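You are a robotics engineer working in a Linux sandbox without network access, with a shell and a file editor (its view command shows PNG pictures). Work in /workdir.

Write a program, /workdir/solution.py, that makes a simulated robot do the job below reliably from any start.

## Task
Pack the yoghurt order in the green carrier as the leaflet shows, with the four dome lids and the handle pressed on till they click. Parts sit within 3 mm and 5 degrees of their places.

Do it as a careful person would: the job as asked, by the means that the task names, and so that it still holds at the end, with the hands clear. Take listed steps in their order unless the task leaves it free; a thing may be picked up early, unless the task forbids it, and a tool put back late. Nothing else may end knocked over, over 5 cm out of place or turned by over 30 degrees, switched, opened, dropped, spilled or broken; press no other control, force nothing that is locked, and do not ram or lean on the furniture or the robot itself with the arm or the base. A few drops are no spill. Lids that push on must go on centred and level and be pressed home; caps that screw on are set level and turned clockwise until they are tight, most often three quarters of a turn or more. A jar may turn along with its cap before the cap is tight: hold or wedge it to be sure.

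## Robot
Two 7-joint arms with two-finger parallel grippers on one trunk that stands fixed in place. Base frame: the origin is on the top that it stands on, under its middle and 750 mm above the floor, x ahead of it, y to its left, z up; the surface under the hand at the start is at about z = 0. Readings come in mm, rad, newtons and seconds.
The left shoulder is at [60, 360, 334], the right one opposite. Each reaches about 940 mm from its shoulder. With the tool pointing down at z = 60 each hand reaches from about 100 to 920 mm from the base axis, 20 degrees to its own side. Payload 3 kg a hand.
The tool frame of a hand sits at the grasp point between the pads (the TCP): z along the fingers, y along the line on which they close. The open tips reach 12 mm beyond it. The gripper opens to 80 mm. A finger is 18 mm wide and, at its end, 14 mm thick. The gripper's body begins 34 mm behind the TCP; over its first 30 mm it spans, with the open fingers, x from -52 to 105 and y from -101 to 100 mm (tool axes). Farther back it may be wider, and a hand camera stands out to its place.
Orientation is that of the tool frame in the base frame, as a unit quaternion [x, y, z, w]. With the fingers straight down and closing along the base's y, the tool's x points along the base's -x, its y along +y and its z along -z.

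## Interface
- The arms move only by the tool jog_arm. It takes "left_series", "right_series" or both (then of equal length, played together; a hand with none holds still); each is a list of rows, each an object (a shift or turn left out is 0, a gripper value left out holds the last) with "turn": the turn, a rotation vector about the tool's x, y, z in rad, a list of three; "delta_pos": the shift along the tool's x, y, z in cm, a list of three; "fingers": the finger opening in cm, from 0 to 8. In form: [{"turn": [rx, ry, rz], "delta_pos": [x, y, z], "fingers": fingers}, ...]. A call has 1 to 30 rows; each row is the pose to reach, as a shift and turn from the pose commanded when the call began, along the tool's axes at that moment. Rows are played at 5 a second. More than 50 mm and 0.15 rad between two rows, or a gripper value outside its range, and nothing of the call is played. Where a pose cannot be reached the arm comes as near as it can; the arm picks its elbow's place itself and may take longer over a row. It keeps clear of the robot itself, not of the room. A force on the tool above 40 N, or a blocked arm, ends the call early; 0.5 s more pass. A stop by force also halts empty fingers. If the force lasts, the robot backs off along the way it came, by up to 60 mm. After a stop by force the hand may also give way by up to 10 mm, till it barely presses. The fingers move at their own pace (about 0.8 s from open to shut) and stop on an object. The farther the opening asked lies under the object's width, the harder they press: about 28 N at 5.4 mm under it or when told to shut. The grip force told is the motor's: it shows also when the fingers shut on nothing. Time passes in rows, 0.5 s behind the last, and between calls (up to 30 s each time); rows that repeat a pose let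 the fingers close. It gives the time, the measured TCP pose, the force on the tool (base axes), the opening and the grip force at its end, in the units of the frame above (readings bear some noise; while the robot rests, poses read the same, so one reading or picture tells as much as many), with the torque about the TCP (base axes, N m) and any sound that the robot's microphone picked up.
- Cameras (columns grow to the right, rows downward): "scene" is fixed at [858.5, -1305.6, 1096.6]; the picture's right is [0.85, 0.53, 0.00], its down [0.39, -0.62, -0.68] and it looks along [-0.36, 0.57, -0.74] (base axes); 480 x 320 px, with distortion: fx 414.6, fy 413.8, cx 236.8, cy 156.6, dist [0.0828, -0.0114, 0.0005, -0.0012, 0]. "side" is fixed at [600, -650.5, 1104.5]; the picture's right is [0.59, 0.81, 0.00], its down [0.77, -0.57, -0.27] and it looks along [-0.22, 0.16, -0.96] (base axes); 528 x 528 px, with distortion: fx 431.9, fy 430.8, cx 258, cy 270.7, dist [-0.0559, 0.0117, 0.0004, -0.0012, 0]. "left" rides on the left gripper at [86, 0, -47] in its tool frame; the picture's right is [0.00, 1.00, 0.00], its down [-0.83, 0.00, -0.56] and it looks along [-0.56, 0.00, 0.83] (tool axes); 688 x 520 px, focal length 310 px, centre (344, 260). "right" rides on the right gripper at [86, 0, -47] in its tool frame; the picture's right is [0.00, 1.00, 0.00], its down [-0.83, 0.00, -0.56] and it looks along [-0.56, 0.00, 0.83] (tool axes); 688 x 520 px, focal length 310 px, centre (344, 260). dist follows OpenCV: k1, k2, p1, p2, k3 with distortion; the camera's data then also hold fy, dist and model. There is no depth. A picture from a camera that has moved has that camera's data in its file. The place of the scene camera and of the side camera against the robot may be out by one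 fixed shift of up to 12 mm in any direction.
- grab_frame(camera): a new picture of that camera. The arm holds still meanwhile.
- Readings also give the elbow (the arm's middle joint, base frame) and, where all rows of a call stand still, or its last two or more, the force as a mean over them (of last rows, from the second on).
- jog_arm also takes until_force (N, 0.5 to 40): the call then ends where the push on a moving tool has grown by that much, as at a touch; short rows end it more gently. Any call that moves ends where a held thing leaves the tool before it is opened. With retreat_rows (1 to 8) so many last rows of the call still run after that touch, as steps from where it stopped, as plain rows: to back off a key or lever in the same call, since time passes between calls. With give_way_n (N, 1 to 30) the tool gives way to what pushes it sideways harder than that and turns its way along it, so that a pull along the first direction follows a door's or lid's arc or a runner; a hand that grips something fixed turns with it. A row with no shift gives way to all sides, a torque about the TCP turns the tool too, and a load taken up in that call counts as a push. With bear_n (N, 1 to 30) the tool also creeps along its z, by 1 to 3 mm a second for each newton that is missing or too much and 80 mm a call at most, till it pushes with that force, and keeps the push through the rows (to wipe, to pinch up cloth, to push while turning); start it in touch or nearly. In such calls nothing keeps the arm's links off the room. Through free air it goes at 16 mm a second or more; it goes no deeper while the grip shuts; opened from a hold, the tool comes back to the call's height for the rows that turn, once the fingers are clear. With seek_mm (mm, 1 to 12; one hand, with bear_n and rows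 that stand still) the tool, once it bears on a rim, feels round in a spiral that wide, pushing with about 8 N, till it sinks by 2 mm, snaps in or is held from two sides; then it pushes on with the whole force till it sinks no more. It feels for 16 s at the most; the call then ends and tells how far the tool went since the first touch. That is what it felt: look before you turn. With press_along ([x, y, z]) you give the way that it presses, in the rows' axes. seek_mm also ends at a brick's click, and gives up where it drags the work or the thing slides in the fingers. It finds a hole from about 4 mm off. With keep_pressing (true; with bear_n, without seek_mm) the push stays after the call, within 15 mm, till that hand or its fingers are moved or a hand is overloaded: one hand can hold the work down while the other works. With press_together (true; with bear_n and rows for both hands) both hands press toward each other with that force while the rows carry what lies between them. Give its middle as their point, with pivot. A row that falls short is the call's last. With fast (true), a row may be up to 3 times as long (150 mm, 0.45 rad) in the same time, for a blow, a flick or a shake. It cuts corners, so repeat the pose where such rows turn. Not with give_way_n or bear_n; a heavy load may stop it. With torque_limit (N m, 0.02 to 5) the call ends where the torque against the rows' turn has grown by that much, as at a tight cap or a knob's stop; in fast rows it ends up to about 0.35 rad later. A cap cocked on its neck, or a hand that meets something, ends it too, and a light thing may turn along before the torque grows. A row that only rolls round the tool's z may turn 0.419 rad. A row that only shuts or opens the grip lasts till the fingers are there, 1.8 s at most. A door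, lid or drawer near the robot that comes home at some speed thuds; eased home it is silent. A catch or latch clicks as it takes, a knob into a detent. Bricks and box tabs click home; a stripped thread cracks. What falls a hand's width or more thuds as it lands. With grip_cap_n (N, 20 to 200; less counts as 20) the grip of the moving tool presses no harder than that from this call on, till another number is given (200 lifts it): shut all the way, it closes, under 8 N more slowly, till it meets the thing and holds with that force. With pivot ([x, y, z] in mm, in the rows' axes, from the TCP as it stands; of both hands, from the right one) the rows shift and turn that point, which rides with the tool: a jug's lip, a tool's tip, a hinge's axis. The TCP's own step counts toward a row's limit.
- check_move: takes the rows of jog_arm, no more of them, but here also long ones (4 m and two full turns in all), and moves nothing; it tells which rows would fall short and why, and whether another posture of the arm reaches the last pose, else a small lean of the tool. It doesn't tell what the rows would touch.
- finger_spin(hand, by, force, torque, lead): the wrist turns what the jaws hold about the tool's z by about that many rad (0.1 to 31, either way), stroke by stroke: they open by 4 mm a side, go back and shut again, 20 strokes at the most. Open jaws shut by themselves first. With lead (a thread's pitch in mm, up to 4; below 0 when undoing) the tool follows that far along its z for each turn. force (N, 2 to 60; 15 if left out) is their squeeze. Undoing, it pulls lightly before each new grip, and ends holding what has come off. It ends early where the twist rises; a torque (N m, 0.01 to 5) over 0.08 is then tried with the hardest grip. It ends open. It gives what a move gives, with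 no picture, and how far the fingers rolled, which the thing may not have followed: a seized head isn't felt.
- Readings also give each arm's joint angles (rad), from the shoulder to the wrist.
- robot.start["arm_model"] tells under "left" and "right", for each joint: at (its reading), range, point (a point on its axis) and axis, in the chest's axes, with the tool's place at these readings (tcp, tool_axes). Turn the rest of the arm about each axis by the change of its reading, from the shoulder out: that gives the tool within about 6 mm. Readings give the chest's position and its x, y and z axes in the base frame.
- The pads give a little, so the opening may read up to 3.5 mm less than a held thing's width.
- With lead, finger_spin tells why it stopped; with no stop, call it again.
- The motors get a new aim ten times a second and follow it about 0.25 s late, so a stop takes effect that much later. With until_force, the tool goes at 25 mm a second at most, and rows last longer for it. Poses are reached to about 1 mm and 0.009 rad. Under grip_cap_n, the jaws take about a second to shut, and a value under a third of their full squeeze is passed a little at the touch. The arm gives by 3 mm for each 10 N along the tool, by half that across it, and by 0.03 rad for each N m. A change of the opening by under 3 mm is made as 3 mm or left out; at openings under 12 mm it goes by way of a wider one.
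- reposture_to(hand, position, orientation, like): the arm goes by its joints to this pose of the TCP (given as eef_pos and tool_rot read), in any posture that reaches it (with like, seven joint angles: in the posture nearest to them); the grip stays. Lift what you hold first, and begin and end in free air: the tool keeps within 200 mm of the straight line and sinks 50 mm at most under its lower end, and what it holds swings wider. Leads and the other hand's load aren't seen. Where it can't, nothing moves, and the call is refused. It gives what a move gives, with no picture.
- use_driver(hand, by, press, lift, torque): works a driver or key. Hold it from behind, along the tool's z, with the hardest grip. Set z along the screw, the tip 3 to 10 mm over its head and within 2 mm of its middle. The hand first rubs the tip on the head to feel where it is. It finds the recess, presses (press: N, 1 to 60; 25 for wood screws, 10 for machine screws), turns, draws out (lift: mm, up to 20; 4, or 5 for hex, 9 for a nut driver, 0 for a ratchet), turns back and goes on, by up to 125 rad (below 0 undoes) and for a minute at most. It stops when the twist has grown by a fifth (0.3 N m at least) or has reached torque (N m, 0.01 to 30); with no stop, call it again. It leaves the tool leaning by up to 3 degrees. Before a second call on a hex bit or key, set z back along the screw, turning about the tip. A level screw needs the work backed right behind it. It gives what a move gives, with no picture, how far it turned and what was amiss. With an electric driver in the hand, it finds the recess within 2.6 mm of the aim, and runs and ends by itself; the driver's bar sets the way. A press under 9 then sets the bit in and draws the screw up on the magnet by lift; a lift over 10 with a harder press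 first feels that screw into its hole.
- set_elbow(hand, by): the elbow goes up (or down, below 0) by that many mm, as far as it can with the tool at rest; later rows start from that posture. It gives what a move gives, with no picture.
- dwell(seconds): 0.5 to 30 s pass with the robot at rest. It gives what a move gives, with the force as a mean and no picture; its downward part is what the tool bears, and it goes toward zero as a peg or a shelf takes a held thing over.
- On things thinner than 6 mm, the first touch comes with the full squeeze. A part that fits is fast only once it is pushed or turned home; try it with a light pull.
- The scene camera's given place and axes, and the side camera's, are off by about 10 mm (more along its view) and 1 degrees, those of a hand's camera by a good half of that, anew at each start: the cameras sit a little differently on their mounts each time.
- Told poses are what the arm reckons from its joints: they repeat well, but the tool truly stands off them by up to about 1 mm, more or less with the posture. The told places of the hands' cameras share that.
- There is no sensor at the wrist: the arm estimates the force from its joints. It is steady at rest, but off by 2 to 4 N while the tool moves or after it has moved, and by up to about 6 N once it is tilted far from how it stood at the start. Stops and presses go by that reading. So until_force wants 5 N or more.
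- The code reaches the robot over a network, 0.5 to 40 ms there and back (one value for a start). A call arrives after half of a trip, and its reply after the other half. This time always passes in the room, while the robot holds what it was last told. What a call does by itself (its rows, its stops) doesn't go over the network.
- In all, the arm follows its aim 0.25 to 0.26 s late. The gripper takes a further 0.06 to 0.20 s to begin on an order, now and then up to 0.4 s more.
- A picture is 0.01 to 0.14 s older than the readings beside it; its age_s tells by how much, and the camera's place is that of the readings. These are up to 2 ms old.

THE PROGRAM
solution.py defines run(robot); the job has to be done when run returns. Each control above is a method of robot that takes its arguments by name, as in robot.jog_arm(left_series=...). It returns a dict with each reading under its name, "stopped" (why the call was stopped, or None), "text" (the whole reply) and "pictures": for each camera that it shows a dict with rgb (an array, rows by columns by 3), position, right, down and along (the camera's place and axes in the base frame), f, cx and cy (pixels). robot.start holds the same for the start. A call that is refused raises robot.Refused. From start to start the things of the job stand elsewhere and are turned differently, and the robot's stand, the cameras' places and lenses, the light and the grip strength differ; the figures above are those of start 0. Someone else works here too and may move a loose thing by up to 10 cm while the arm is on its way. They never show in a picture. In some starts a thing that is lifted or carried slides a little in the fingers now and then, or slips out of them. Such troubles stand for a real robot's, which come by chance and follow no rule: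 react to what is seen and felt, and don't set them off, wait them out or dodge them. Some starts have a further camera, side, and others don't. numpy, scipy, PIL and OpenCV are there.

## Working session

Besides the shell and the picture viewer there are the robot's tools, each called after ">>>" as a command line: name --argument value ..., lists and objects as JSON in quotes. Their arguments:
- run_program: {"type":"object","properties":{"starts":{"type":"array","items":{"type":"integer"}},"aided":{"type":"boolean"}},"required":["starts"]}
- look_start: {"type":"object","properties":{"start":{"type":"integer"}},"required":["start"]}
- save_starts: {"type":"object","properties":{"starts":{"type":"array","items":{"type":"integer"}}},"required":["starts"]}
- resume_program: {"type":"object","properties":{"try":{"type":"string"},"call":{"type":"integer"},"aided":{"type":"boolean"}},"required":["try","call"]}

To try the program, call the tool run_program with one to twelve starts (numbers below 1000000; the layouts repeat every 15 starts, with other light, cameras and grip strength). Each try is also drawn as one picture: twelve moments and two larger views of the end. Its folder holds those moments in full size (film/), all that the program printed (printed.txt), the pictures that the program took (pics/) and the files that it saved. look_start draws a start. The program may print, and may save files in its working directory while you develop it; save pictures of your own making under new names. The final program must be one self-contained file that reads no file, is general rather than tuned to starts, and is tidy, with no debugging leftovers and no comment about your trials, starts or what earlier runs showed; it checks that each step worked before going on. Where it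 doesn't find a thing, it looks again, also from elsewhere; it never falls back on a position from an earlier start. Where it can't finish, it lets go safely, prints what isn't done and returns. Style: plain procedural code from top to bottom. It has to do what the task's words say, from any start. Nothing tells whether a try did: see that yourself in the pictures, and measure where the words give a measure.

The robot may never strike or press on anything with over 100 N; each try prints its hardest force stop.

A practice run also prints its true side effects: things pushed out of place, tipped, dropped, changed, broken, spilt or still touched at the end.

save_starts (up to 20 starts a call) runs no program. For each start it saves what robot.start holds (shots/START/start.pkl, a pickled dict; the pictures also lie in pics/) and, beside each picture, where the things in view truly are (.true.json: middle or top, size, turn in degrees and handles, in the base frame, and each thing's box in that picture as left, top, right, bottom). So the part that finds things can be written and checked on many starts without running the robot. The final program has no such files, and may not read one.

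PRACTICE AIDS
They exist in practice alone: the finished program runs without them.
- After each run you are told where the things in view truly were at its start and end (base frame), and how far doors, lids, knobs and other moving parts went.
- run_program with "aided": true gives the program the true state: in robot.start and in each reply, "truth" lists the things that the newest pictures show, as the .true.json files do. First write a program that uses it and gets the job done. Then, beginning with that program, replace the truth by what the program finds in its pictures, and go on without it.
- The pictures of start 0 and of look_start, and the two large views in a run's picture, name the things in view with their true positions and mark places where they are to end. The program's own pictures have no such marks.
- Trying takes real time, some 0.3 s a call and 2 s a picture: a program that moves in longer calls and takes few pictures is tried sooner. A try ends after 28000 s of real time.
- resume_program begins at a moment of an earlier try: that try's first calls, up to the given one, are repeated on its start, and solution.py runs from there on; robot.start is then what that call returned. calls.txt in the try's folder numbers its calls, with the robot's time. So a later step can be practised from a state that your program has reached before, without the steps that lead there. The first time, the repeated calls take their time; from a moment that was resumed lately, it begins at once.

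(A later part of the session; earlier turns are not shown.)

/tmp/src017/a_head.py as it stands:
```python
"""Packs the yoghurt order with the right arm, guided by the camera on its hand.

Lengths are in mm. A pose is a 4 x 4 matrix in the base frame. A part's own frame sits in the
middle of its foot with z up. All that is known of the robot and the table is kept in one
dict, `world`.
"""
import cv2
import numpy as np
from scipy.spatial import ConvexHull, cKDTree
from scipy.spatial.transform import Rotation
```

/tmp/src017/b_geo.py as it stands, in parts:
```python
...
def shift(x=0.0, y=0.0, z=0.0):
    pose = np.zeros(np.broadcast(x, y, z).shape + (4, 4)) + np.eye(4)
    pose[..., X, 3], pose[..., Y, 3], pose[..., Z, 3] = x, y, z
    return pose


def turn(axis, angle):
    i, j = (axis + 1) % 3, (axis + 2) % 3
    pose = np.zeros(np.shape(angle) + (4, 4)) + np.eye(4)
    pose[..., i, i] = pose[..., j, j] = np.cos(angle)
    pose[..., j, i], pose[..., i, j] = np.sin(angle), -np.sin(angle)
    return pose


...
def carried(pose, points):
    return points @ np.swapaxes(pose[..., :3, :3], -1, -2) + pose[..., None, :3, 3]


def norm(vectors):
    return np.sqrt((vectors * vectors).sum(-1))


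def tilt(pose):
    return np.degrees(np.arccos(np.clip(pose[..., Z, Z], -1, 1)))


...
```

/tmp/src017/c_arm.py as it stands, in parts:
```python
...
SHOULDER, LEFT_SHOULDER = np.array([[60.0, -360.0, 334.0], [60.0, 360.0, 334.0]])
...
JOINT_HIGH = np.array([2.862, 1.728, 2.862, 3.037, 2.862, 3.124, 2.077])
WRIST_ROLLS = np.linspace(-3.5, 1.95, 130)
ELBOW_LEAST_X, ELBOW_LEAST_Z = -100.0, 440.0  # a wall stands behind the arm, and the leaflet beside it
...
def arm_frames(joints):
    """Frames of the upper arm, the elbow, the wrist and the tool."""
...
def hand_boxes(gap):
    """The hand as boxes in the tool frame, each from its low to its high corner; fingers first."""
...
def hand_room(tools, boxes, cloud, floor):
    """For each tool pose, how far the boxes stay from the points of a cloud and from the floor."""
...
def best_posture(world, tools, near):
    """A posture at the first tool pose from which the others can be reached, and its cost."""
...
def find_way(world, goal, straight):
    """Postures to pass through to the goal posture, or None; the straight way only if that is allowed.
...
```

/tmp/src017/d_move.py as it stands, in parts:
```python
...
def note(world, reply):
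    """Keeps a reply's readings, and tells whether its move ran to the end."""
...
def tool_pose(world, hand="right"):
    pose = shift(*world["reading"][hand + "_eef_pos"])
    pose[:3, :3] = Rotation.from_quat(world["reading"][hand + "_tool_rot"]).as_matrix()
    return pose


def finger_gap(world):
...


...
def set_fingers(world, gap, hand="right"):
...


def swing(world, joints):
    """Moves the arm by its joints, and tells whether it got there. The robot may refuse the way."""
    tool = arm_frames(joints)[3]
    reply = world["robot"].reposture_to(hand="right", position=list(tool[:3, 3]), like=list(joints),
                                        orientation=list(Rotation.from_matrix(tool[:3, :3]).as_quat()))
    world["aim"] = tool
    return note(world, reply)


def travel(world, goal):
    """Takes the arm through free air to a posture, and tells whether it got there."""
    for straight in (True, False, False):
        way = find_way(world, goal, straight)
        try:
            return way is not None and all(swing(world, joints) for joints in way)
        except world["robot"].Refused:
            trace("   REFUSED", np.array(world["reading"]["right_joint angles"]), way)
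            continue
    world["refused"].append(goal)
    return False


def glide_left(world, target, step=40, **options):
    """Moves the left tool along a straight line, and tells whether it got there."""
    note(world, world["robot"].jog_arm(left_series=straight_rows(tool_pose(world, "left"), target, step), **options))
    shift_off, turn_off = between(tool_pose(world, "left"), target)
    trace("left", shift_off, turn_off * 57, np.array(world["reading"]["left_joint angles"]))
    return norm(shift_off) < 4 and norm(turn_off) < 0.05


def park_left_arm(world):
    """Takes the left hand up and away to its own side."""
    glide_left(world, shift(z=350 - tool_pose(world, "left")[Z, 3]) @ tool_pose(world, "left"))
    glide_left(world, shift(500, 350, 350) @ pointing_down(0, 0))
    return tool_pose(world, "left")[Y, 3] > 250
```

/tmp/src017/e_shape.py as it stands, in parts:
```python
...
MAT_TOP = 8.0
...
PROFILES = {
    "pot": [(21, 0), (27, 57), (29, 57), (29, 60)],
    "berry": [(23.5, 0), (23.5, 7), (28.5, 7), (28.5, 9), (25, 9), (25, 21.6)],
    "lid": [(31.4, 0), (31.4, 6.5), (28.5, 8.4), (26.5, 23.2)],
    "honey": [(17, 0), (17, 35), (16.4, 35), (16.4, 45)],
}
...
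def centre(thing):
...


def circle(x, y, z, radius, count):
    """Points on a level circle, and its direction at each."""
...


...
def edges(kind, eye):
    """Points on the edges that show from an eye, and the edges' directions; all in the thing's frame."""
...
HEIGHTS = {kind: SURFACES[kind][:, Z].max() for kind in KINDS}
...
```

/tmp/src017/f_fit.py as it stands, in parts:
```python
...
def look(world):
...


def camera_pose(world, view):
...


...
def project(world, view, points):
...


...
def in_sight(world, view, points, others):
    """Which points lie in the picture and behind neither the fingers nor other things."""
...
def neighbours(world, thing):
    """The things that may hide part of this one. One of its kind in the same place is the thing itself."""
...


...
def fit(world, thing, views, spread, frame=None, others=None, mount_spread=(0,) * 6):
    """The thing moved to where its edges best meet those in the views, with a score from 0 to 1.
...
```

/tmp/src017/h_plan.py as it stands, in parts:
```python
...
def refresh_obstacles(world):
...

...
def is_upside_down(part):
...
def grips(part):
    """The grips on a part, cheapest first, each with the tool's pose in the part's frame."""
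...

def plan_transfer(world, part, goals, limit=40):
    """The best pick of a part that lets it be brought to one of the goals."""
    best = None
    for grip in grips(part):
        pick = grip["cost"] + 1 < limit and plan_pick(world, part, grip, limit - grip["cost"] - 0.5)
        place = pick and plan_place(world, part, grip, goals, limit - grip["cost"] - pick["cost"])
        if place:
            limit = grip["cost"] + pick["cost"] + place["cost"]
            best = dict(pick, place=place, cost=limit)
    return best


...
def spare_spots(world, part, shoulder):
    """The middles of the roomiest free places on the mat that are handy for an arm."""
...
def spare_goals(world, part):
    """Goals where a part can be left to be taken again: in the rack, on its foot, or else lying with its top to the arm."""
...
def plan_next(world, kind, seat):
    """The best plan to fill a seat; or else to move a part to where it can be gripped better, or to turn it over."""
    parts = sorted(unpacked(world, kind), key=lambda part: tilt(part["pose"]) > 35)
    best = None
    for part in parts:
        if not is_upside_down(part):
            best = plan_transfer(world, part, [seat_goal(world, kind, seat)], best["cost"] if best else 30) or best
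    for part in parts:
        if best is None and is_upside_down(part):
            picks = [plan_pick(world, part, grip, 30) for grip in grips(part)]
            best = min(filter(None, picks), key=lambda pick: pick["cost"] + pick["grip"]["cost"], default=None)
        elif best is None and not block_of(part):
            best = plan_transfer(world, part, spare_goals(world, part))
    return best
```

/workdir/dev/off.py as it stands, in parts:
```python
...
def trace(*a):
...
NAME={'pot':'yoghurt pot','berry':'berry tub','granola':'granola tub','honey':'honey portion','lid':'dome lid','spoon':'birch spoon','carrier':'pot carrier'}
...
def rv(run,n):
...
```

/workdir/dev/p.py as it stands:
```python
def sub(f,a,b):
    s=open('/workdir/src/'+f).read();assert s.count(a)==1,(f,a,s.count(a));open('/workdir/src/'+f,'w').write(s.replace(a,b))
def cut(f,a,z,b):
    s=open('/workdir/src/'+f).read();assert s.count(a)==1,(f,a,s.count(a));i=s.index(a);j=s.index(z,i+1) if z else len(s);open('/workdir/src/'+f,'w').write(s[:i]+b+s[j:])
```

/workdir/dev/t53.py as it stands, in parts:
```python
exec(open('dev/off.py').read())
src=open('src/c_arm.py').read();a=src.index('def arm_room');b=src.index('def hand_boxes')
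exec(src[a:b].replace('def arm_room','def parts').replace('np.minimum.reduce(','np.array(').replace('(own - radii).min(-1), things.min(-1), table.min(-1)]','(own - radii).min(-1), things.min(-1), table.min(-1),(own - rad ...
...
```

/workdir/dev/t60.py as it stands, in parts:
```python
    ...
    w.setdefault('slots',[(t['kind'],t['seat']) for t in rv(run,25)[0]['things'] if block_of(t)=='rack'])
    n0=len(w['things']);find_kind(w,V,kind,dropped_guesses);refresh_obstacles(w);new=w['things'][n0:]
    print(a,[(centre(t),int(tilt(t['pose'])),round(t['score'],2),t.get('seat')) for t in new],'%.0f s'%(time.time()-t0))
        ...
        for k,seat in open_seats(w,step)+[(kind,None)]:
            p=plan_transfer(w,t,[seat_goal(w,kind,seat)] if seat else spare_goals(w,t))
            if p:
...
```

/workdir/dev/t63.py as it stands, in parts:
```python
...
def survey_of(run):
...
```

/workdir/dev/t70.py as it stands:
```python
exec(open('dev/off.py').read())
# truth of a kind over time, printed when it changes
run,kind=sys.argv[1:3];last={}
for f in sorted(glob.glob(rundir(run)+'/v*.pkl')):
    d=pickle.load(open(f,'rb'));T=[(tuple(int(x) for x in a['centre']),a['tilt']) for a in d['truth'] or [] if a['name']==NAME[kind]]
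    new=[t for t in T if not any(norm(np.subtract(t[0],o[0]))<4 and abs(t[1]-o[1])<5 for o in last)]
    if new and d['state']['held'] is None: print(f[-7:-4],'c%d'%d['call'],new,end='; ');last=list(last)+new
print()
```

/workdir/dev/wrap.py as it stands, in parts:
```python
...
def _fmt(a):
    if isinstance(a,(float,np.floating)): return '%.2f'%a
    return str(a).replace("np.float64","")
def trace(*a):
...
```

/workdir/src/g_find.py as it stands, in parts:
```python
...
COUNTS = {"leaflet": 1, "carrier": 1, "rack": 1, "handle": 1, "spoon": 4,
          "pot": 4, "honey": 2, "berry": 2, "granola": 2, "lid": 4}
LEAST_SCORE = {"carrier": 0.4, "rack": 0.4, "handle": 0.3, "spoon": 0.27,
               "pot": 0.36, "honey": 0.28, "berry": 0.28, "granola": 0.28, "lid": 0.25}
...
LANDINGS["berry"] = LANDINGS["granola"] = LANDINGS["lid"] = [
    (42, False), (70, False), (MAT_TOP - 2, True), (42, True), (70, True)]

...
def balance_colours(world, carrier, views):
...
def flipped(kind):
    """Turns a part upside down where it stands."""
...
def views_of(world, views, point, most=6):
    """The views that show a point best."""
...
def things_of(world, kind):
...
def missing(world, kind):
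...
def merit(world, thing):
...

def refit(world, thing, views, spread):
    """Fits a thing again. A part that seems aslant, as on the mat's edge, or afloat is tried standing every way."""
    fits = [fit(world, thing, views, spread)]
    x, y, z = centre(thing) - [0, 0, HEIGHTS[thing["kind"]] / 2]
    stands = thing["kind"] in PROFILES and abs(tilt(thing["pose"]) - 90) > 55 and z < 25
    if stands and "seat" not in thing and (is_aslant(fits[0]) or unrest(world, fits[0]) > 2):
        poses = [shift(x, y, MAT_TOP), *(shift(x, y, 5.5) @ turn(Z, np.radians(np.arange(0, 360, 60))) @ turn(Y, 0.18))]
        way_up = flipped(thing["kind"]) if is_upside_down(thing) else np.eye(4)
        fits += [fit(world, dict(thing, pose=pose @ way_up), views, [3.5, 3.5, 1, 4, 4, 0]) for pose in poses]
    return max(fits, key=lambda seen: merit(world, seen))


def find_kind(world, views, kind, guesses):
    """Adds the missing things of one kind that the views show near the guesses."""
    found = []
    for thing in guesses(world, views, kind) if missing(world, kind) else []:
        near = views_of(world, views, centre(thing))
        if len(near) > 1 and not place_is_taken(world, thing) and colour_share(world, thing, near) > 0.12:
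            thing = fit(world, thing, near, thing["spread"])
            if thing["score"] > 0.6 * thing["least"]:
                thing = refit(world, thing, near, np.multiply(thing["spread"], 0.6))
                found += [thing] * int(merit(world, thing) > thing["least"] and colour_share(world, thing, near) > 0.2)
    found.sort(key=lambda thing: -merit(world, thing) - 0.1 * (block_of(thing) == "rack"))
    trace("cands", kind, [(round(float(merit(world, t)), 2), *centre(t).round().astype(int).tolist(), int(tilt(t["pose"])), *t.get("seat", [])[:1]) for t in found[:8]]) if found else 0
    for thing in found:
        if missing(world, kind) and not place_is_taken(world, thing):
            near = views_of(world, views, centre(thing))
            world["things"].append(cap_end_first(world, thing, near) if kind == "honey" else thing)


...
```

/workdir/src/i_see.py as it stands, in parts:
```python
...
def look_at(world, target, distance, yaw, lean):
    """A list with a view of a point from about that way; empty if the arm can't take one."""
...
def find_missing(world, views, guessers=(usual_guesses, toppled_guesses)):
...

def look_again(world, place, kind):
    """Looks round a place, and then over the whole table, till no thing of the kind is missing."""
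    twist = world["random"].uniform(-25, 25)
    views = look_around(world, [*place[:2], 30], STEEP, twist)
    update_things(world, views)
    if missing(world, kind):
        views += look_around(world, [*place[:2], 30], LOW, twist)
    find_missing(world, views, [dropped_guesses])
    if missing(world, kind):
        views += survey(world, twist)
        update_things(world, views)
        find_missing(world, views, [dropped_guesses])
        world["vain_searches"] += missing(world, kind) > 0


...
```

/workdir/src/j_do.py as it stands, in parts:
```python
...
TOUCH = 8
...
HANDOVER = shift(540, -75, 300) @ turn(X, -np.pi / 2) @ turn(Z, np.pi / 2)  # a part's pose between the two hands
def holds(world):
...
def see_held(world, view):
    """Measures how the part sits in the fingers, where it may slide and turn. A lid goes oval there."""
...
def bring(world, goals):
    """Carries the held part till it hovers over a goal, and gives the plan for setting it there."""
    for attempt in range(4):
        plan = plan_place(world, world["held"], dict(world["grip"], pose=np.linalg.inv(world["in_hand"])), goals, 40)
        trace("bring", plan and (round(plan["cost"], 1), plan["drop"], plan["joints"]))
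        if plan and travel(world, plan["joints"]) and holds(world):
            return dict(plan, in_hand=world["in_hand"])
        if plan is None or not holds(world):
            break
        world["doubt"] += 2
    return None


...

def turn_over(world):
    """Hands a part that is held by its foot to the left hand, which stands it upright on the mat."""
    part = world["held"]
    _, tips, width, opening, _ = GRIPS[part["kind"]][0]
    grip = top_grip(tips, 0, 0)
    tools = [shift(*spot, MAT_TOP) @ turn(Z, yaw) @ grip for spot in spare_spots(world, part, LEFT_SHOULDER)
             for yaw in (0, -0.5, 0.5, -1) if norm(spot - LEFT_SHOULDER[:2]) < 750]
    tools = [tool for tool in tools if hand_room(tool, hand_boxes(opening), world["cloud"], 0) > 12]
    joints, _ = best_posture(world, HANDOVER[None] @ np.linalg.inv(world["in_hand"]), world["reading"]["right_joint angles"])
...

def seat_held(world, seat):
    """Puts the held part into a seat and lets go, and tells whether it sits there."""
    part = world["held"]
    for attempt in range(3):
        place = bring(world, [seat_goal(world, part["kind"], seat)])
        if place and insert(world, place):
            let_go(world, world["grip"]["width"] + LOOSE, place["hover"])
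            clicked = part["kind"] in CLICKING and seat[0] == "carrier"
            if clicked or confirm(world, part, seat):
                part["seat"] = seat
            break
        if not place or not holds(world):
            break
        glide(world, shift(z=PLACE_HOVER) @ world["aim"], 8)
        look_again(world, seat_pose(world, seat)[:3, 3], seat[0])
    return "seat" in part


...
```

```bash
cd /workdir && for r in 014_start31 015_start46 017_start61; do grep -A9 "PLAN lid.*\[ *56[0-9]\.[0-9 ]* *-50" runs/$r/log.txt | grep "PLAN\|see\|held" | sed 's/  */ /g' | cut -d' ' -f4- | cut -c1-120; grep "aslant lid \[ *56" runs/$r/log.txt; done; cat > dev/t72.py <<'E'
exec(open('dev/t63.py').read().split("if __name__")[0])
for run,c in (('14:31',(566,-503)),('15:46',(566,-503)),('17:63',(525,-534)),('17:61',(566,-503))):
    w,V,T=survey_of(run);w['things']=[t for t in w['things'] if t['kind']!='lid'];near=views_of(w,V,np.r_[c,18])
    x,y=c;poses=[shift(x,y,8),*(shift(x, y, 5.5) @ turn(Z, np.radians(np.arange(0, 360, 60))) @ turn(Y, 0.18))]
    F=[fit(w,dict(kind='lid',pose=p),near,[3.5,3.5,1,4,4,0]) for p in poses]
    print(run,len(near),['%.2f/%.2f t%d z%.0f'%(f['score'],merit(w,f),tilt(f['pose']),centre(f)[2]) for f in F])
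E
python3 dev/t72.py
```

```text
PLAN lid (-45, -45) [ 565.4 -503.3 16. ] 12.75 cost 0.59 lean -0.00 w 58 drop 0 True
see 0.47 156 [0.1 0.2 1.7] 12.47 err [-0.5 -0.1 -0.3] tilt 12
see 0.43 156 [ 0.2 -0.1 0.4] 12.40 err [-0.4 -0.1 0.1] tilt 12
held 0.25 0.40 145 [-0.2 0.1 -0.5] [0.5 0.5 0.2] 51.10 18.60 err [0. 0.1 0.7] tilt 13 
  84.7 c43 aslant lid [ 565.6 -502.6   18.4] 12.24 0.47
  95.3 c49 aslant lid [ 565.4 -503.3   16. ] 12.75 0.68
PLAN lid (-45, -45) [ 563.9 -504.1 18. ] 2.61 cost 0.49 lean -0.00 w 58 drop 0 True
see 0.23 156 [-0.1 0.4 -0.9] 3.41 err [-2.2 -0.7 -0.8] tilt 12
see 0.21 156 [ 0. 0.2 -0.5] 4.46 err [-2.2 -0.5 -1.3] tilt 12
held 0.11 0.20 127 [-0.2 -0.6 -0.9] [1.1 3.3 0.1] 52.80 19.50 err [-2.7 -0. -0.8] tilt 12 
PLAN lid (-45, 45) [ 565.6 -502.7 18.2] 11.73 cost 1.31 lean 10.00 w 58 drop 0 True
see 0.42 156 [-0. -1.2 -0.7] 13.00 err [-0.4 -0.8 -0.5] tilt 12
see 0.41 156 [ 0.4 -0.1 -0. ] 13.20 err [-0. -1. -0.5] tilt 12
held 0.24 0.38 124 [ 0.3 -0.6 -0.8] [ 0.3 0.5 -0.2] 51.10 18.50 err [ 1. -0.2 -0.4] tilt 12 
  80.5 c43 aslant lid [ 565.3 -504.2   17.8] 12.56 0.37
  89.8 c49 aslant lid [ 565.2 -503.5   15.3] 13.33 0.53
14:31 6 ['0.47/0.47 t12 z19', '0.47/0.47 t12 z18', '0.47/0.47 t12 z18', '0.39/0.39 t1 z18', '0.40/0.40 t11 z19', '0.39/0.39 t0 z17', '0.46/0.46 t12 z18']
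15:46 6 ['0.33/0.31 t8 z19', '0.37/0.37 t12 z18', '0.37/0.37 t12 z18', '0.31/0.31 t3 z18', '0.30/0.29 t8 z18', '0.31/0.31 t3 z18', '0.30/0.29 t5 z17']
17:63 6 ['0.39/0.39 t1 z19', '0.45/0.45 t11 z18', '0.44/0.44 t11 z18', '0.39/0.39 t2 z18', '0.39/0.39 t1 z19', '0.39/0.39 t1 z19', '0.45/0.45 t11 z18']
17:61 6 ['0.33/0.24 t6 z21', '0.37/0.37 t12 z18', '0.37/0.37 t12 z18', '0.32/0.32 t2 z18', '0.32/0.27 t5 z18', '0.32/0.28 t7 z19', '0.37/0.37 t12 z18']
```

```bash
cd /workdir && python3 - <<'E'
exec(open('/workdir/dev/p.py').read())
cut('g_find.py','def refit(','def find_kind(','''def refit(world, thing, views, spread):
    """Fits a thing again. A part on the mat is also tried level, and leaning every way as on the mat's edge."""
    fits = [fit(world, thing, views, spread)]
    x, y, z = centre(thing) - [0, 0, HEIGHTS[thing["kind"]] / 2]
    if thing["kind"] in PROFILES and "seat" not in thing and abs(tilt(thing["pose"]) - 90) > 55 and z < 25:
        poses = [shift(x, y, MAT_TOP), *(shift(x, y, 5.5) @ turn(Z, np.radians(np.arange(0, 360, 72))) @ turn(Y, 0.18))]
        way_up = flipped(thing["kind"]) if is_upside_down(thing) else np.eye(4)
        fits += [fit(world, dict(thing, pose=pose @ way_up), views, [3.5, 3.5, 1, 4, 4, 0]) for pose in poses]
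    return max(fits, key=lambda seen: merit(world, seen))


''')
E
cat > dev/t73.py <<'E'
exec(open('dev/off.py').read())
# replays the local search after each drop / gone of a run
VERB=False;part=int(sys.argv[1])
for d in sorted(sum([glob.glob('runs/'+a) for a in sys.argv[2:]],[]))[part::2]:
    run='%d:%s'%(int(d.split('/')[-1][:3]),d.split('start')[-1]);views=[];started=False;done=set()
    for l in open(d+'/log.txt'):
        t=l.split()
        if len(t)<3: continue
        if t[2]=='view': views.append(int(t[3]))
        if t[2] in('PLAN','LOST','no','left'): started|=t[2]=='PLAN';views=[]
        if t[2]=='cands' and started and 3<=len(views)<=8 and views[-1] not in done:
            done.add(views[-1]);views=views[-5:];t0=time.time()
            w=rv(run,views[-1])[0];R=[rv(run,n) for n in views];V=[r[1] for r in R];T=sum([r[2] or [] for r in R],[]);refresh_obstacles(w)
            balance_colours(w,things_of(w,'carrier')[0],[rv(run,n)[1] for n in range(12,16)])
            n0=len(w['things']);find_missing(w,V,[dropped_guesses]);o=[]
            for t in w['things'][n0:]:
                tr=min(T,key=lambda a:norm(centre(t)-a['centre'])+50*(a['name']!=NAME.get(t['kind'])));e=centre(t)-tr['centre']
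                o.append('%s %.2f '%(t['kind'],merit(w,t))+('e%.1f z%.1f t%d/%d'%(norm(e[:2]),e[2],tilt(t['pose']),tr['tilt']) if norm(e)<14 else '? %s t%d %s'%(centre(t).round(),tilt(t['pose']),t.get('seat',''))))
            print(run,views[0],'%.0fs'%(time.time()-t0),{k:missing(w,k) for k in COUNTS if missing(w,k)} or '',*o,sep=' | ',flush=True)
E
export OMP_NUM_THREADS=1; (python3 dev/t73.py 0 '014_*' '017_*' > /tmp/a0 2>&1 & python3 dev/t73.py 1 '014_*' '017_*'  > /tmp/a1 2>&1; wait); cat /tmp/a0 /tmp/a1 | sort
```

```text
14:31 | 41 | 4s |  | berry 0.47 e4.2 z-1.7 t3/0
14:34 | 150 | 6s |  | handle 0.61 ? [ 213. -171.   83.] t0 ('rack', 0, 30, 4)
14:34 | 26 | 1s | 
14:35 | 96 | 4s |  | honey 0.38 e0.2 z1.3 t85/90
14:36 | 41 | 4s |  | granola 0.62 ? [ 411. -756.   69.] t174 
14:36 | 75 | 3s |  | granola 0.46 e2.2 z0.5 t2/0
14:38 | 35 | 4s |  | pot 0.82 e1.2 z1.1 t1/0
14:40 | 84 | 8s |  | lid 0.55 e0.7 z0.8 t1/0
14:42 | 120 | 3s |  | honey 0.30 e2.0 z4.8 t86/90
14:42 | 35 | 0s | 
14:42 | 60 | 4s |  | berry 0.46 ? [ 336. -459.   80.] t167 
17:60 | 122 | 7s |  | honey 0.38 e1.2 z0.3 t86/90
17:60 | 30 | 4s |  | pot 0.68 e1.8 z0.3 t2/0
17:60 | 50 | 5s |  | pot 0.68 e0.9 z1.5 t0/0
17:60 | 98 | 10s |  | lid 0.49 ? [ 546. -545.   19.] t2 
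17:61 | 125 | 5s |  | honey 0.42 ? [ 356. -409.   41.] t1 ('carrier', 101, 0, 12.5)
17:61 | 26 | 4s |  | pot 0.46 e1.2 z3.9 t82/82
17:61 | 65 | 6s |  | berry 0.40 e0.5 z-1.5 t3/0
17:61 | 79 | 7s |  | granola 0.54 e0.6 z0.2 t16/17
17:62 | 102 | 11s |  | lid 0.48 ? [ 496. -763.   22.] t0 
17:62 | 122 | 7s |  | lid 0.35 ? [ 484. -559.   20.] t176 
17:62 | 162 | 6s |  | honey 0.33 e0.5 z1.0 t86/90
17:62 | 35 | 3s |  | pot 0.44 e1.2 z3.1 t80/82
17:62 | 70 | 6s |  | berry 0.41 e0.8 z-2.2 t0/0
17:63 | 102 | 2s | {'pot': 1}
17:64 | 101 | 9s |  | lid 0.54 e0.6 z0.2 t8/9
17:64 | 129 | 3s |  | honey 0.45 e1.2 z-0.3 t0/0
17:64 | 82 | 5s |  | granola 0.57 e1.3 z0.0 t1/0
17:65 | 127 | 5s |  | honey 0.58 e0.7 z0.2 t0/0
17:65 | 137 | 6s |  | honey 0.51 e0.4 z2.3 t0/180
17:65 | 147 | 8s |  | honey 0.49 e0.1 z1.6 t1/180
17:65 | 157 | 3s |  | honey 0.61 e0.7 z0.1 t3/0
17:65 | 59 | 6s |  | granola 0.60 e0.5 z-2.3 t0/0
17:65 | 90 | 9s |  | lid 0.66 e0.8 z2.5 t178/180
17:66 | 109 | 7s |  | lid 0.52 ? [ 511. -697.   22.] t0 
17:66 | 74 | 5s |  | granola 0.51 e1.5 z-1.4 t1/0
17:66 | 88 | 7s |  | lid 0.34 ? [ 498. -662.   46.] t7 
17:67 | 62 | 3s |  | pot 0.65 e0.4 z0.6 t0/0
```

```bash
cd /workdir && python3 - <<'E'
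exec(open('/workdir/dev/p.py').read())
sub('i_see.py','''def look_again(world, place, kind):''','''def unexplained(world, view):
    """A view without the edges of the known things."""
    kept = np.ones_like(view["free"])
    for thing in world["things"]:
        eye = (np.linalg.inv(thing["pose"]) @ camera_pose(world, view))[:3, 3]
        points = carried(thing["pose"], edges(thing["kind"], eye)[0])
        for u, v in project(world, view, points)[in_sight(world, view, points, neighbours(world, thing))]:
            cv2.circle(kept, (round(u), round(v)), 4, 0, -1)
    return dict(view, tensor=view["tensor"] * kept[..., None])


def find_dropped(world, views):
    if any(missing(world, kind) for kind in LEAST_SCORE):
        find_missing(world, [unexplained(world, view) for view in views], [dropped_guesses])


def look_again(world, place, kind):''')
s=open('src/i_see.py').read().replace('    find_missing(world, views, [dropped_guesses])','    find_dropped(world, views)');open('src/i_see.py','w').write(s)
E
sed -i 's/find_missing(w,V,\[dropped_guesses\])/VERB=len(os.environ.get("V",""));find_dropped(w,V)/; 1a import os' dev/t73.py
export OMP_NUM_THREADS=1; (V=1 python3 dev/t73.py 0 '014_*' '017_*' > /tmp/a0 2>&1 & V=1 python3 dev/t73.py 1 '014_*' '017_*'  > /tmp/a1 2>&1; wait); cat /tmp/a0 /tmp/a1 | grep -v redness | sed 's/    cands [a-z]* //; s/, /,/g' | cut -c1-130 | awk '/^[0-9]/{print $0 "   <<" c; c=""; next}{c=c $0}' | sort
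```

```text
14:31 | 41 | 3s |  | berry 0.48 e4.2 z-1.7 t3/0   <<[(0.48,381,-298,17,3)]
14:34 | 150 | 7s |  | handle 0.57 ? [ 213. -171.   83.] t0 ('rack',0,30,4)   <<[(0.57,213,-171,83,0,'rack'),(0.57,213,-171,83,0),(0.57,213,-171,83,0),(0.57,213,-171,83,0),(0.57,213,-171,83,0)]
14:34 | 26 | 1s |    <<
14:35 | 96 | 4s |  | honey 0.38 e0.2 z1.3 t85/90   <<[(0.38,542,-160,26,85),(0.38,542,-160,27,85),(0.36,542,-160,26,83),(0.32,542,-160,29,95),(0.31,542,-160,29,95),(0.31,542,-160,29,9
14:36 | 41 | 4s |  | granola 0.48 ? [ 411. -756.   70.] t175    <<[(0.48,411,-756,70,175),(0.41,411,-760,56,178),(0.35,410,-763,16,168)]
14:36 | 75 | 2s |  | granola 0.46 e2.2 z0.5 t2/0   <<[(0.46,384,-208,20,2)]
14:38 | 35 | 3s |  | pot 0.82 e1.2 z1.1 t1/0   <<[(0.82,228,-625,39,1)]
14:40 | 84 | 8s |  | lid 0.55 e0.7 z0.8 t1/0   <<[(0.55,490,-640,21,1),(0.48,490,-640,14,175)]
14:42 | 120 | 3s |  | honey 0.30 e2.0 z4.8 t86/90   <<[(0.3,538,-27,22,86)]
14:42 | 35 | 0s |    <<
14:42 | 60 | 4s |  | berry 0.44 e0.6 z-2.5 t3/0   <<[(0.44,500,-412,16,3),(0.37,500,-413,13,172)]
17:60 | 122 | 6s |  | honey 0.38 e1.2 z0.3 t86/90   <<[(0.38,468,-257,25,88),(0.37,467,-257,25,85)]
17:60 | 30 | 5s |  | pot 0.68 e2.3 z-0.5 t2/0   <<[(0.68,382,-607,37,2)]
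17:60 | 50 | 6s |  | pot 0.68 e1.0 z1.5 t0/0   <<[(0.68,345,-573,39,0)]
17:60 | 98 | 9s |  | lid 0.49 ? [ 546. -545.   19.] t2    <<[(0.49,546,-545,19,2),(0.49,546,-545,19,3),(0.38,546,-546,18,162)]
17:61 | 125 | 4s |  | honey 0.41 e1.4 z-1.7 t3/0   <<[(0.41,387,-349,29,3)]
17:61 | 26 | 4s |  | pot 0.45 e1.2 z4.0 t82/82   <<[(0.45,310,-688,37,82),(0.45,310,-688,37,82),(0.45,310,-688,37,82)]
17:61 | 65 | 5s |  | berry 0.40 e0.7 z-0.5 t3/0   <<[(0.4,395,-169,18,3)]
17:61 | 79 | 7s |  | granola 0.50 e0.6 z0.3 t16/17   <<[(0.5,419,-126,25,16),(0.46,418,-125,20,170)]
17:62 | 102 | 11s |  | lid 0.48 ? [ 496. -763.   22.] t0    <<[(0.48,496,-763,22,0),(0.44,496,-763,13,176)]
17:62 | 122 | 10s |  | lid 0.27 ? [ 487. -561.   22.] t18    <<[(0.27,487,-561,22,18)]
17:62 | 162 | 7s |  | honey 0.33 e0.5 z1.0 t86/90   <<[(0.33,374,-240,26,86)]
17:62 | 35 | 3s |  | pot 0.44 e1.3 z3.2 t80/82   <<[(0.44,319,-663,36,80),(0.44,319,-663,36,80)]
17:62 | 70 | 6s |  | berry 0.41 e0.8 z-2.2 t0/0   <<[(0.41,496,-280,17,0),(0.36,496,-280,12,176)]
17:63 | 102 | 2s | {'pot': 1}   <<
17:64 | 101 | 8s |  | lid 0.54 e0.6 z0.2 t8/9   <<[(0.54,542,-676,16,8),(0.38,542,-676,13,175)]
17:64 | 129 | 3s |  | honey 0.46 e1.2 z-0.1 t0/0   <<[(0.46,364,-315,31,0)]
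17:64 | 82 | 6s |  | granola 0.57 e1.3 z0.0 t1/0   <<[(0.57,476,-87,19,1),(0.48,476,-87,15,174)]
17:65 | 127 | 5s |  | honey 0.58 e0.7 z0.2 t0/0   <<[(0.58,466,-150,31,0)]
17:65 | 137 | 6s |  | honey 0.51 e0.4 z2.3 t0/180   <<[(0.51,477,-124,33,0)]
17:65 | 147 | 6s |  | honey 0.49 e0.1 z1.6 t1/180   <<[(0.49,495,-221,33,1)]
17:65 | 157 | 5s |  | honey 0.61 e0.7 z0.1 t3/0   <<[(0.61,476,-126,31,3),(0.37,477,-127,40,0)]
17:65 | 59 | 5s |  | granola 0.60 e0.5 z-2.3 t0/0   <<[(0.6,423,-321,17,0),(0.57,422,-321,11,175)]
17:65 | 90 | 9s |  | lid 0.66 e0.8 z2.5 t178/180   <<[(0.66,458,-703,22,178),(0.48,460,-704,17,12)]
17:66 | 109 | 10s |  | lid 0.52 ? [ 511. -697.   22.] t0    <<[(0.52,511,-697,22,0),(0.47,511,-696,12,177)]
17:66 | 74 | 6s |  | granola 0.51 e1.5 z-1.4 t1/0   <<[(0.51,424,-246,18,1),(0.44,424,-246,15,177)]
17:66 | 88 | 7s |  | lid 0.32 ? [ 498. -662.   45.] t8    <<[(0.32,498,-662,45,8)]
17:67 | 62 | 4s |  | pot 0.65 e0.4 z0.6 t0/0   <<[(0.65,231,-620,39,0)]
```

```bash
cd /workdir && sed -i 's/    (42, False), (70, False), (MAT_TOP - 2, True), (42, True), (70, True)\]/(42, False), (70, False), (MAT_TOP - 2, True), (42, True)]/' src/g_find.py && python3 - <<'E'
s=open('/workdir/src/g_find.py').read().replace('= [\n(42','= [(42');open('/workdir/src/g_find.py','w').write(s)
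E
grep -n -B12 -A3 "view 45" runs/014_start36/log.txt | sed 's/np.float64//g; s/  */ /g' | cut -c1-130; grep "stock" runs/014_start36/log.txt; python3 dev/t70.py 14:36 granola;  python3 dev/t70.py 14:36 pot
```

```text
100- 172.4 c98 confirm 0.56 115 [ 0.9 -0.2 1.3] 0.56 err [-1.7 1.9 1. ] tilt 0
101- 172.4 c98 PLAN pot (-45, -45) [ 377.5 -712.9 37.9] 0.44 cost 0.53 lean -0.00 w 54 drop 0 True
102- 176.3 c101 view 41
103- 176.3 c101 see 0.05 141 [-0.4 0.4 0.6] 0.58 
104- 180.4 c105 view 42
105- 182.4 c107 view 43
106- 185.6 c109 view 44
107- 185.6 c109 carrier 0.70 314 [0.6 0.7 0.8]
108- 185.6 c109 gone pot [ 377.5 -712.9 37.9] 0.07
109- 185.6 c109 cands pot [((0.66), 411, -757, 39)]
110- 185.6 c109 cands granola []
111- 185.6 c109 PLAN pot (-45, -45) [ 410.7 -757.2 39.3] 0.80 cost 0.90 lean -0.00 w 54 drop 0 True
112: 194.5 c112 view 45
113- 194.5 c112 see 0.66 146 [-0.6 0.4 -0.6] 0.36 err [-0.9 1.2 0.7] tilt 0
114- 196.3 c114 view 46
115- 196.3 c114 see 0.61 145 [0.1 0.1 0.1] 0.21 err [-0.8 1.4 0.8] tilt 0
  45.5 c37 stock 0 {}
000 c5 [((564, -216, 16), 15), ((385, -210, 19), 0)]; 062 c165 [((405, -408, 75), 0)]; 083 c227 [((490, -503, 75), 0)]; 
000 c5 [((273, -812, 38), 0), ((255, -529, 38), 0), ((373, -610, 38), 0), ((377, -714, 38), 0)]; 034 c80 [((406, -407, 42), 0)]; 040 c98 [((400, -498, 42), 0)]; 041 c101 [((411, -758, 38), 0)]; 050 c127 [((496, -413, 42), 0)]; 056 c146 [((490, -503, 42), 0)]; 
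```

```bash
cd /workdir && python3 - <<'E'
exec(open('/workdir/dev/p.py').read())
cut('d_move.py','def swing(world, joints):','def travel(','''def swing(world, joints, hand="right"):
    """Moves an arm by its joints, and tells whether the robot allowed that and nothing was in the way."""
    tool = arm_frames(joints)[3]
    place = tool[:3, 3] + (LEFT_SHOULDER - SHOULDER) * (hand == "left")
    try:
        reply = world["robot"].reposture_to(hand=hand, position=list(place), like=list(joints),
                                            orientation=list(Rotation.from_matrix(tool[:3, :3]).as_quat()))
    except world["robot"].Refused:
        trace("   REFUSED", np.array(world["reading"][hand + "_joint angles"]), joints)
        return False
    world["aim"] = tool if hand == "right" else world["aim"]
    return note(world, reply)


''')
cut('d_move.py','def travel(','def glide_left(','''def travel(world, goal):
    """Takes the right arm through free air to a posture, and tells whether it got there."""
    for straight in (True, False, False):
        way = find_way(world, goal, straight)
        if way is None or all(swing(world, joints) for joints in way):
            return way is not None
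        if world["reading"]["stopped"]:
            return False
    world["refused"].append(goal)
    return False


''')
E
git diff --no-index /tmp/src017/d_move.py src/d_move.py | head -70
```

```text
bash: git: command not found
```

```bash
cd /workdir && cp /tmp/src017/d_move.py src/d_move.py && python3 - <<'E'
exec(open('/workdir/dev/p.py').read())
cut('d_move.py','def swing(world, joints):','def travel(','''def reposture(world, hand, tool, joints):
    return world["robot"].reposture_to(hand=hand, position=list(tool[:3, 3]), like=list(joints),
                                       orientation=list(Rotation.from_matrix(tool[:3, :3]).as_quat()))


def swing(world, joints):
    """Moves the arm by its joints, and tells whether it got there. The robot may refuse the way."""
    tool = arm_frames(joints)[3]
    reply = reposture(world, "right", tool, joints)
    world["aim"] = tool
    return note(world, reply)


''')
cut('d_move.py','def park_left_arm(',None,'''def park_left_arm(world):
    """Takes the left hand up and away to its own side, and tells whether it is out of the way."""
    rest = shift(*(LEFT_SHOULDER - SHOULDER)) @ arm_frames(LEFT_REST)[3]
    glide_left(world, shift(z=350 - tool_pose(world, "left")[Z, 3]) @ tool_pose(world, "left"))
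    glide_left(world, rest)
    with suppress(world["robot"].Refused):
        note(world, reposture(world, "left", rest, LEFT_REST))
    return tool_pose(world, "left")[Y, 3] > 250


''')
sub('a_head.py','import cv2\n','from contextlib import suppress\n\nimport cv2\n')
sub('c_arm.py','WRIST_ROLLS =','LEFT_REST = np.array([0, -0.35, 0, 2.35, 0, np.pi - 2, 0])\nWRIST_ROLLS =')
cut('j_do.py','def turn_over(world):','def seat_held(','''def hand_over(world, grip):
    """Lets the left hand take the held part by a grip, and tells whether it has it."""
    part = world["held"]
    joints, _ = best_posture(world, HANDOVER[None] @ np.linalg.inv(world["in_hand"]), world["reading"]["right_joint angles"])
    if joints is None or not travel(world, joints) or not holds(world):
        return False
    see_held(world, look(world))
    taking = part["pose"] @ turn(Z, -np.pi / 2) @ grip["pose"]
    set_fingers(world, grip["opening"], "left")
    if glide_left(world, taking @ shift(z=-70)) and glide_left(world, taking, 6, until_force=TOUCH + 2):
        set_fingers(world, 0, "left")
        trace("left grip", world["reading"]["left_finger_gap"], finger_gap(world))
        if world["reading"]["left_finger_gap"] > 0.7 * grip["width"]:
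            set_fingers(world, world["grip"]["opening"])
            world["held"] = None
        else:
            set_fingers(world, grip["opening"], "left")
    glide_left(world, taking @ shift(z=-170), 20)
    return world["held"] is None


def turn_over(world):
    """Hands a part that is held by its foot to the left hand, which stands it upright on the mat."""
    part = world["held"]
    grip = grips(dict(part, pose=np.eye(4)))[0]
    tools = [shift(*spot, MAT_TOP) @ turn(Z, yaw) @ grip["pose"] for spot in spare_spots(world, part, LEFT_SHOULDER)
             for yaw in (0, -0.5, 0.5, -1) if norm(spot - LEFT_SHOULDER[:2]) < 750]
    tools = [tool for tool in tools if hand_room(tool, hand_boxes(grip["opening"]), world["cloud"], 0) > 12]
    trace("turn over", len(tools))
    if tools and hand_over(world, grip):
        look_at(world, (400, -750, 20), 375, 0, 30)
        for tool in tools[:5]:
            if glide_left(world, shift(z=220) @ tool, 25) and glide_left(world, shift(z=15) @ tool, 20, until_force=TOUCH + 4):
                break
            glide_left(world, shift(z=220) @ tool_pose(world, "left"), 25)
        over = tool_pose(world, "left")
        glide_left(world, shift(z=tool[Z, 3] - over[Z, 3] - 12) @ over, 1.5, until_force=TOUCH - 2)
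        part["pose"] = tool_pose(world, "left") @ np.linalg.inv(grip["pose"])
        set_fingers(world, grip["opening"], "left")
    park_left_arm(world)


''')
E
python3 - <<'E'
exec(open('/workdir/dev/off.py').read())
print(arm_frames(LEFT_REST)[3]);print(grips(dict(kind='lid',pose=np.eye(4)))[0])
E
```

```text
[[  -1.      0.      0.    500.64]
 [   0.      1.      0.   -360.  ]
 [  -0.      0.     -1.    367.35]
 [   0.      0.      0.      1.  ]]
{'pose': array([[-1. ,  0. ,  0. ,  0. ],
       [ 0. ,  1. ,  0. ,  0. ],
       [-0. ,  0. , -1. , 22.5],
       [ 0. ,  0. ,  0. ,  1. ]]), 'width': 58, 'opening': 78, 'cost': 0.15}
```

```bash
cd /workdir && python3 - <<'E'
exec(open('/workdir/dev/p.py').read())
cut('j_do.py','        for tool in tools[:5]:','        part["pose"] = tool_pose(world, "left")','''        for tool in tools[:5]:
            if glide_left(world, shift(z=220) @ tool, 25):
                break
        down = tool_pose(world, "left")
        down[Z, 3] = tool[Z, 3]
        glide_left(world, shift(z=15) @ down, 20, until_force=TOUCH + 4)
        glide_left(world, shift(z=-12) @ down, 1.5, until_force=TOUCH - 2)
''')
E
for s in 45 46 48 51 54 58; do echo "== $s"; grep "DROP\|AROUND\|TRUE" runs/015_start$s/log.txt | sed 's/  */ /g' | cut -d' ' -f3- | awk '/DROP/{d=$0} /AROUND/{a=$1" v"$4} /TRUE/{print a, d; print "      " $0}' | cut -c1-170; done
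```

```text
== 45
c327 v106 c325 DROP spoon True [ 320. -134.2 166.5]
      c333 TRUE [([320.0, -285.0, 62.0], 0), ([320.0, -235.0, 62.0], 0), ([320.0, -185.0, 62.0], 0), ([320.0, -135.0, 62.0], 1)]
c346 v112 c344 DROP spoon False [ 320.4 -284.6 164.3]
      c353 TRUE [([320.0, -285.0, 62.0], 0), ([320.0, -235.0, 62.0], 0), ([320.0, -185.0, 62.0], 0), ([320.0, -135.0, 62.0], 0)]
c368 v118 c366 DROP handle True [ 287. -270.9 280.5]
      c377 TRUE [([320.0, -285.0, 62.0], 0), ([320.0, -235.0, 62.0], 0), ([320.0, -185.0, 62.0], 0), ([320.0, -135.0, 62.0], 0)]
c390 v124 c388 DROP spoon False [ 319.9 -184.4 168.2]
      c397 TRUE [([320.0, -285.0, 62.0], 0), ([320.0, -235.0, 62.0], 0), ([365.0, -184.0, 28.0], 112), ([319.0, -135.0, 62.0], 0)]
== 46
c325 v103 c323 DROP spoon False [ 294.9 -298.9 162.7]
      c332 TRUE [([295.0, -297.0, 62.0], 3), ([292.0, -249.0, 62.0], 0), ([289.0, -199.0, 62.0], 0), ([285.0, -149.0, 62.0], 0)]
c345 v109 c343 DROP spoon True [ 313. -284.8 241.6]
      c351 TRUE [([296.0, -299.0, 62.0], 0), ([292.0, -249.0, 62.0], 0), ([289.0, -199.0, 62.0], 0), ([329.0, -252.0, 9.0], 90)]
c373 v117 c371 DROP spoon False [ 288.7 -199.4 162.7]
      c381 TRUE [([296.0, -299.0, 62.0], 0), ([292.0, -249.0, 62.0], 0), ([290.0, -199.0, 62.0], 2), ([329.0, -252.0, 9.0], 90)]
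== 48
c360 v116 c358 DROP spoon True [268.3 -81.8 169.6]
      c366 TRUE [([269.0, -232.0, 62.0], 0), ([269.0, -182.0, 62.0], 0), ([268.0, -132.0, 62.0], 0), ([268.0, -81.0, 62.0], 0)]
c379 v122 c377 DROP handle False [ 208. -157.1 205.5]
      c385 TRUE [([269.0, -232.0, 62.0], 0), ([269.0, -182.0, 62.0], 0), ([268.0, -132.0, 62.0], 0), ([268.0, -81.0, 62.0], 0)]
== 51
c344 v112 c342 DROP spoon False [ 307.4 -137.7 169. ]
      c350 TRUE [([308.0, -288.0, 62.0], 0), ([308.0, -238.0, 62.0], 0), ([307.0, -188.0, 62.0], 0), ([307.0, -138.0, 62.0], 0)]
c363 v118 c361 DROP spoon False [ 307.2 -189.1 162.6]
      c369 TRUE [([308.0, -288.0, 62.0], 0), ([308.0, -238.0, 62.0], 0), ([307.0, -188.0, 62.0], 0), ([307.0, -138.0, 62.0], 0)]
c391 v126 c389 DROP spoon False [ 307.3 -288.4 162.1]
      c397 TRUE [([309.0, -288.0, 62.0], 2), ([308.0, -238.0, 62.0], 0), ([307.0, -188.0, 62.0], 0), ([307.0, -138.0, 62.0], 0)]
== 54
c380 v122 c378 DROP spoon True [ 270.1 -185.5 163.6]
      c386 TRUE [([270.0, -235.0, 62.0], 0), ([270.0, -185.0, 62.0], 0), ([270.0, -135.0, 62.0], 0), ([270.0, -85.0, 62.0], 0)]
c399 v128 c397 DROP spoon True [ 286.6 -307.6 208.8]
      c407 TRUE [([282.0, -314.0, 39.0], 56), ([270.0, -185.0, 62.0], 0), ([270.0, -135.0, 62.0], 0), ([270.0, -85.0, 62.0], 0)]
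c421 v134 c419 DROP handle False [ 210.3 -159. 205.3]
      c427 TRUE [([282.0, -314.0, 39.0], 56), ([270.0, -185.0, 62.0], 0), ([270.0, -135.0, 62.0], 0), ([270.0, -85.0, 62.0], 0)]
c440 v140 c438 DROP spoon True [ 286.3 -236.5 210.7]
      c446 TRUE [([282.0, -314.0, 39.0], 56), ([270.0, -186.0, 62.0], 0), ([319.0, -233.0, 9.0], 90), ([270.0, -86.0, 62.0], 0)]
== 58
c344 v109 c342 DROP spoon False [ 267.1 -140.7 163.1]
      c350 TRUE [([267.0, -241.0, 62.0], 0), ([267.0, -191.0, 62.0], 0), ([267.0, -141.0, 62.0], 1), ([267.0, -91.0, 62.0], 0)]
c363 v115 c361 DROP spoon False [266.9 -90. 162.5]
      c369 TRUE [([267.0, -241.0, 62.0], 0), ([267.0, -191.0, 62.0], 0), ([267.0, -141.0, 62.0], 0), ([269.0, -90.0, 62.0], 2)]
c382 v121 c380 DROP handle True [ 255.8 -292.2 292.5]
      c388 TRUE [([266.0, -241.0, 62.0], 1), ([267.0, -191.0, 62.0], 0), ([267.0, -141.0, 62.0], 0), ([269.0, -90.0, 62.0], 2)]
c401 v127 c399 DROP spoon True [ 267.6 -190. 168.3]
      c407 TRUE [([266.0, -241.0, 62.0], 1), ([268.0, -191.0, 62.0], 2), ([267.0, -141.0, 62.0], 0), ([269.0, -90.0, 62.0], 2)]
```

```bash
cd /workdir && python3 - <<'E'
exec(open('/workdir/dev/p.py').read())
sub('h_plan.py','def plan_transfer(world, part, goals, limit=40):','def plan_transfer(world, part, goals, limit):')
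sub('h_plan.py','plan_transfer(world, part, spare_goals(world, part))','plan_transfer(world, part, spare_goals(world, part), 55)')
sub('j_do.py','goals, 40)','goals, 45)')
E
sed -i 's/find_kind(w,V,kind,dropped_guesses)/find_kind(w,[unexplained(w,v) for v in V],kind,dropped_guesses)/; s/else spare_goals(w,t))/else spare_goals(w,t),55)/' dev/t60.py; OMP_NUM_THREADS=1 python3 dev/t60.py 15:45,124,spoon 15:46,109,spoon 15:54,140,spoon 15:54,128,spoon 15:45,118,handle 15:48,122,handle 15:54,134,handle 15:58,121,handle 2>&1 | sed 's/array//g; s/, /,/g' | cut -c1-200
```

```text
    cands spoon [(0.72,366,-184,26,110),(0.72,366,-184,26,110),(0.72,366,-184,26,110),(0.38,320,-135,62,0,'rack'),(0.36,321,-284,63,1,'rack')]
15:45,124,spoon [(([ 365.88,-183.76,  25.89]),110,np.float64(0.72),None),(([ 319.98,-134.98,  62.4 ]),0,np.float64(0.38),('rack',75,-30,4)),(([ 321.39,-283.86,  63.28]),1,np.float64(0.36),('rack',-75,
     0 ['-','-','-','-','10 l-60F d16 rack'] 7 s
     1 ['-','-','-','-','10 l-60F d16 rack'] 7 s
    cands spoon [(0.82,329,-253,11,89),(0.82,329,-253,11,89),(0.36,295,-299,62,0,'rack')]
15:46,109,spoon [(([ 329.35,-253.12,  11.06]),89,np.float64(0.82),None),(([ 295.32,-299.44,  62.15]),0,np.float64(0.36),('rack',-75,-30,4))] 6 s
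     0 ['-','-','-','-','-'] 6 s
     1 ['-','-','-','-','-'] 7 s
    cands spoon [(0.73,319,-234,12,90),(0.73,319,-234,12,90),(0.29,270,-186,62,0,'rack')]
15:54,140,spoon [(([ 319.  ,-234.5 ,  11.97]),90,np.float64(0.73),None),(([ 270.08,-186.46,  62.11]),0,np.float64(0.29),('rack',-25,-30,4))] 7 s
     0 ['-','-','-','-','-'] 8 s
     1 ['-','-','-','-','37 l-90F d0 None'] 8 s
    cands spoon [(0.31,270,-185,60,1,'rack')]
15:54,128,spoon [(([ 269.8 ,-184.58,  59.53]),1,np.float64(0.31),('rack',-25,-30,4))] 6 s
    cands handle [(0.53,271,-229,108,0),(0.53,271,-229,108,0),(0.53,271,-229,108,0),(0.53,271,-229,108,0)]
15:45,118,handle [(([ 271.08,-229.29, 107.83]),0,np.float64(0.53),None)] 9 s
     0 ['6 l50 d0 carrier','6 l50 d0 rack'] 10 s
    cands handle [(0.58,207,-157,82,0,'rack'),(0.58,207,-157,82,0),(0.57,207,-157,82,0)]
15:48,122,handle [(([ 207.48,-157.37,  82.04]),0,np.float64(0.58),('rack',0,30,4))] 4 s
15:54,134,handle [] 3 s
    cands handle [(0.66,285,-313,56,76),(0.66,285,-312,56,76)]
15:58,121,handle [(([ 285.48,-312.51,  56.2 ]),76,np.float64(0.66),None)] 6 s
     0 ['-','-'] 6 s
```

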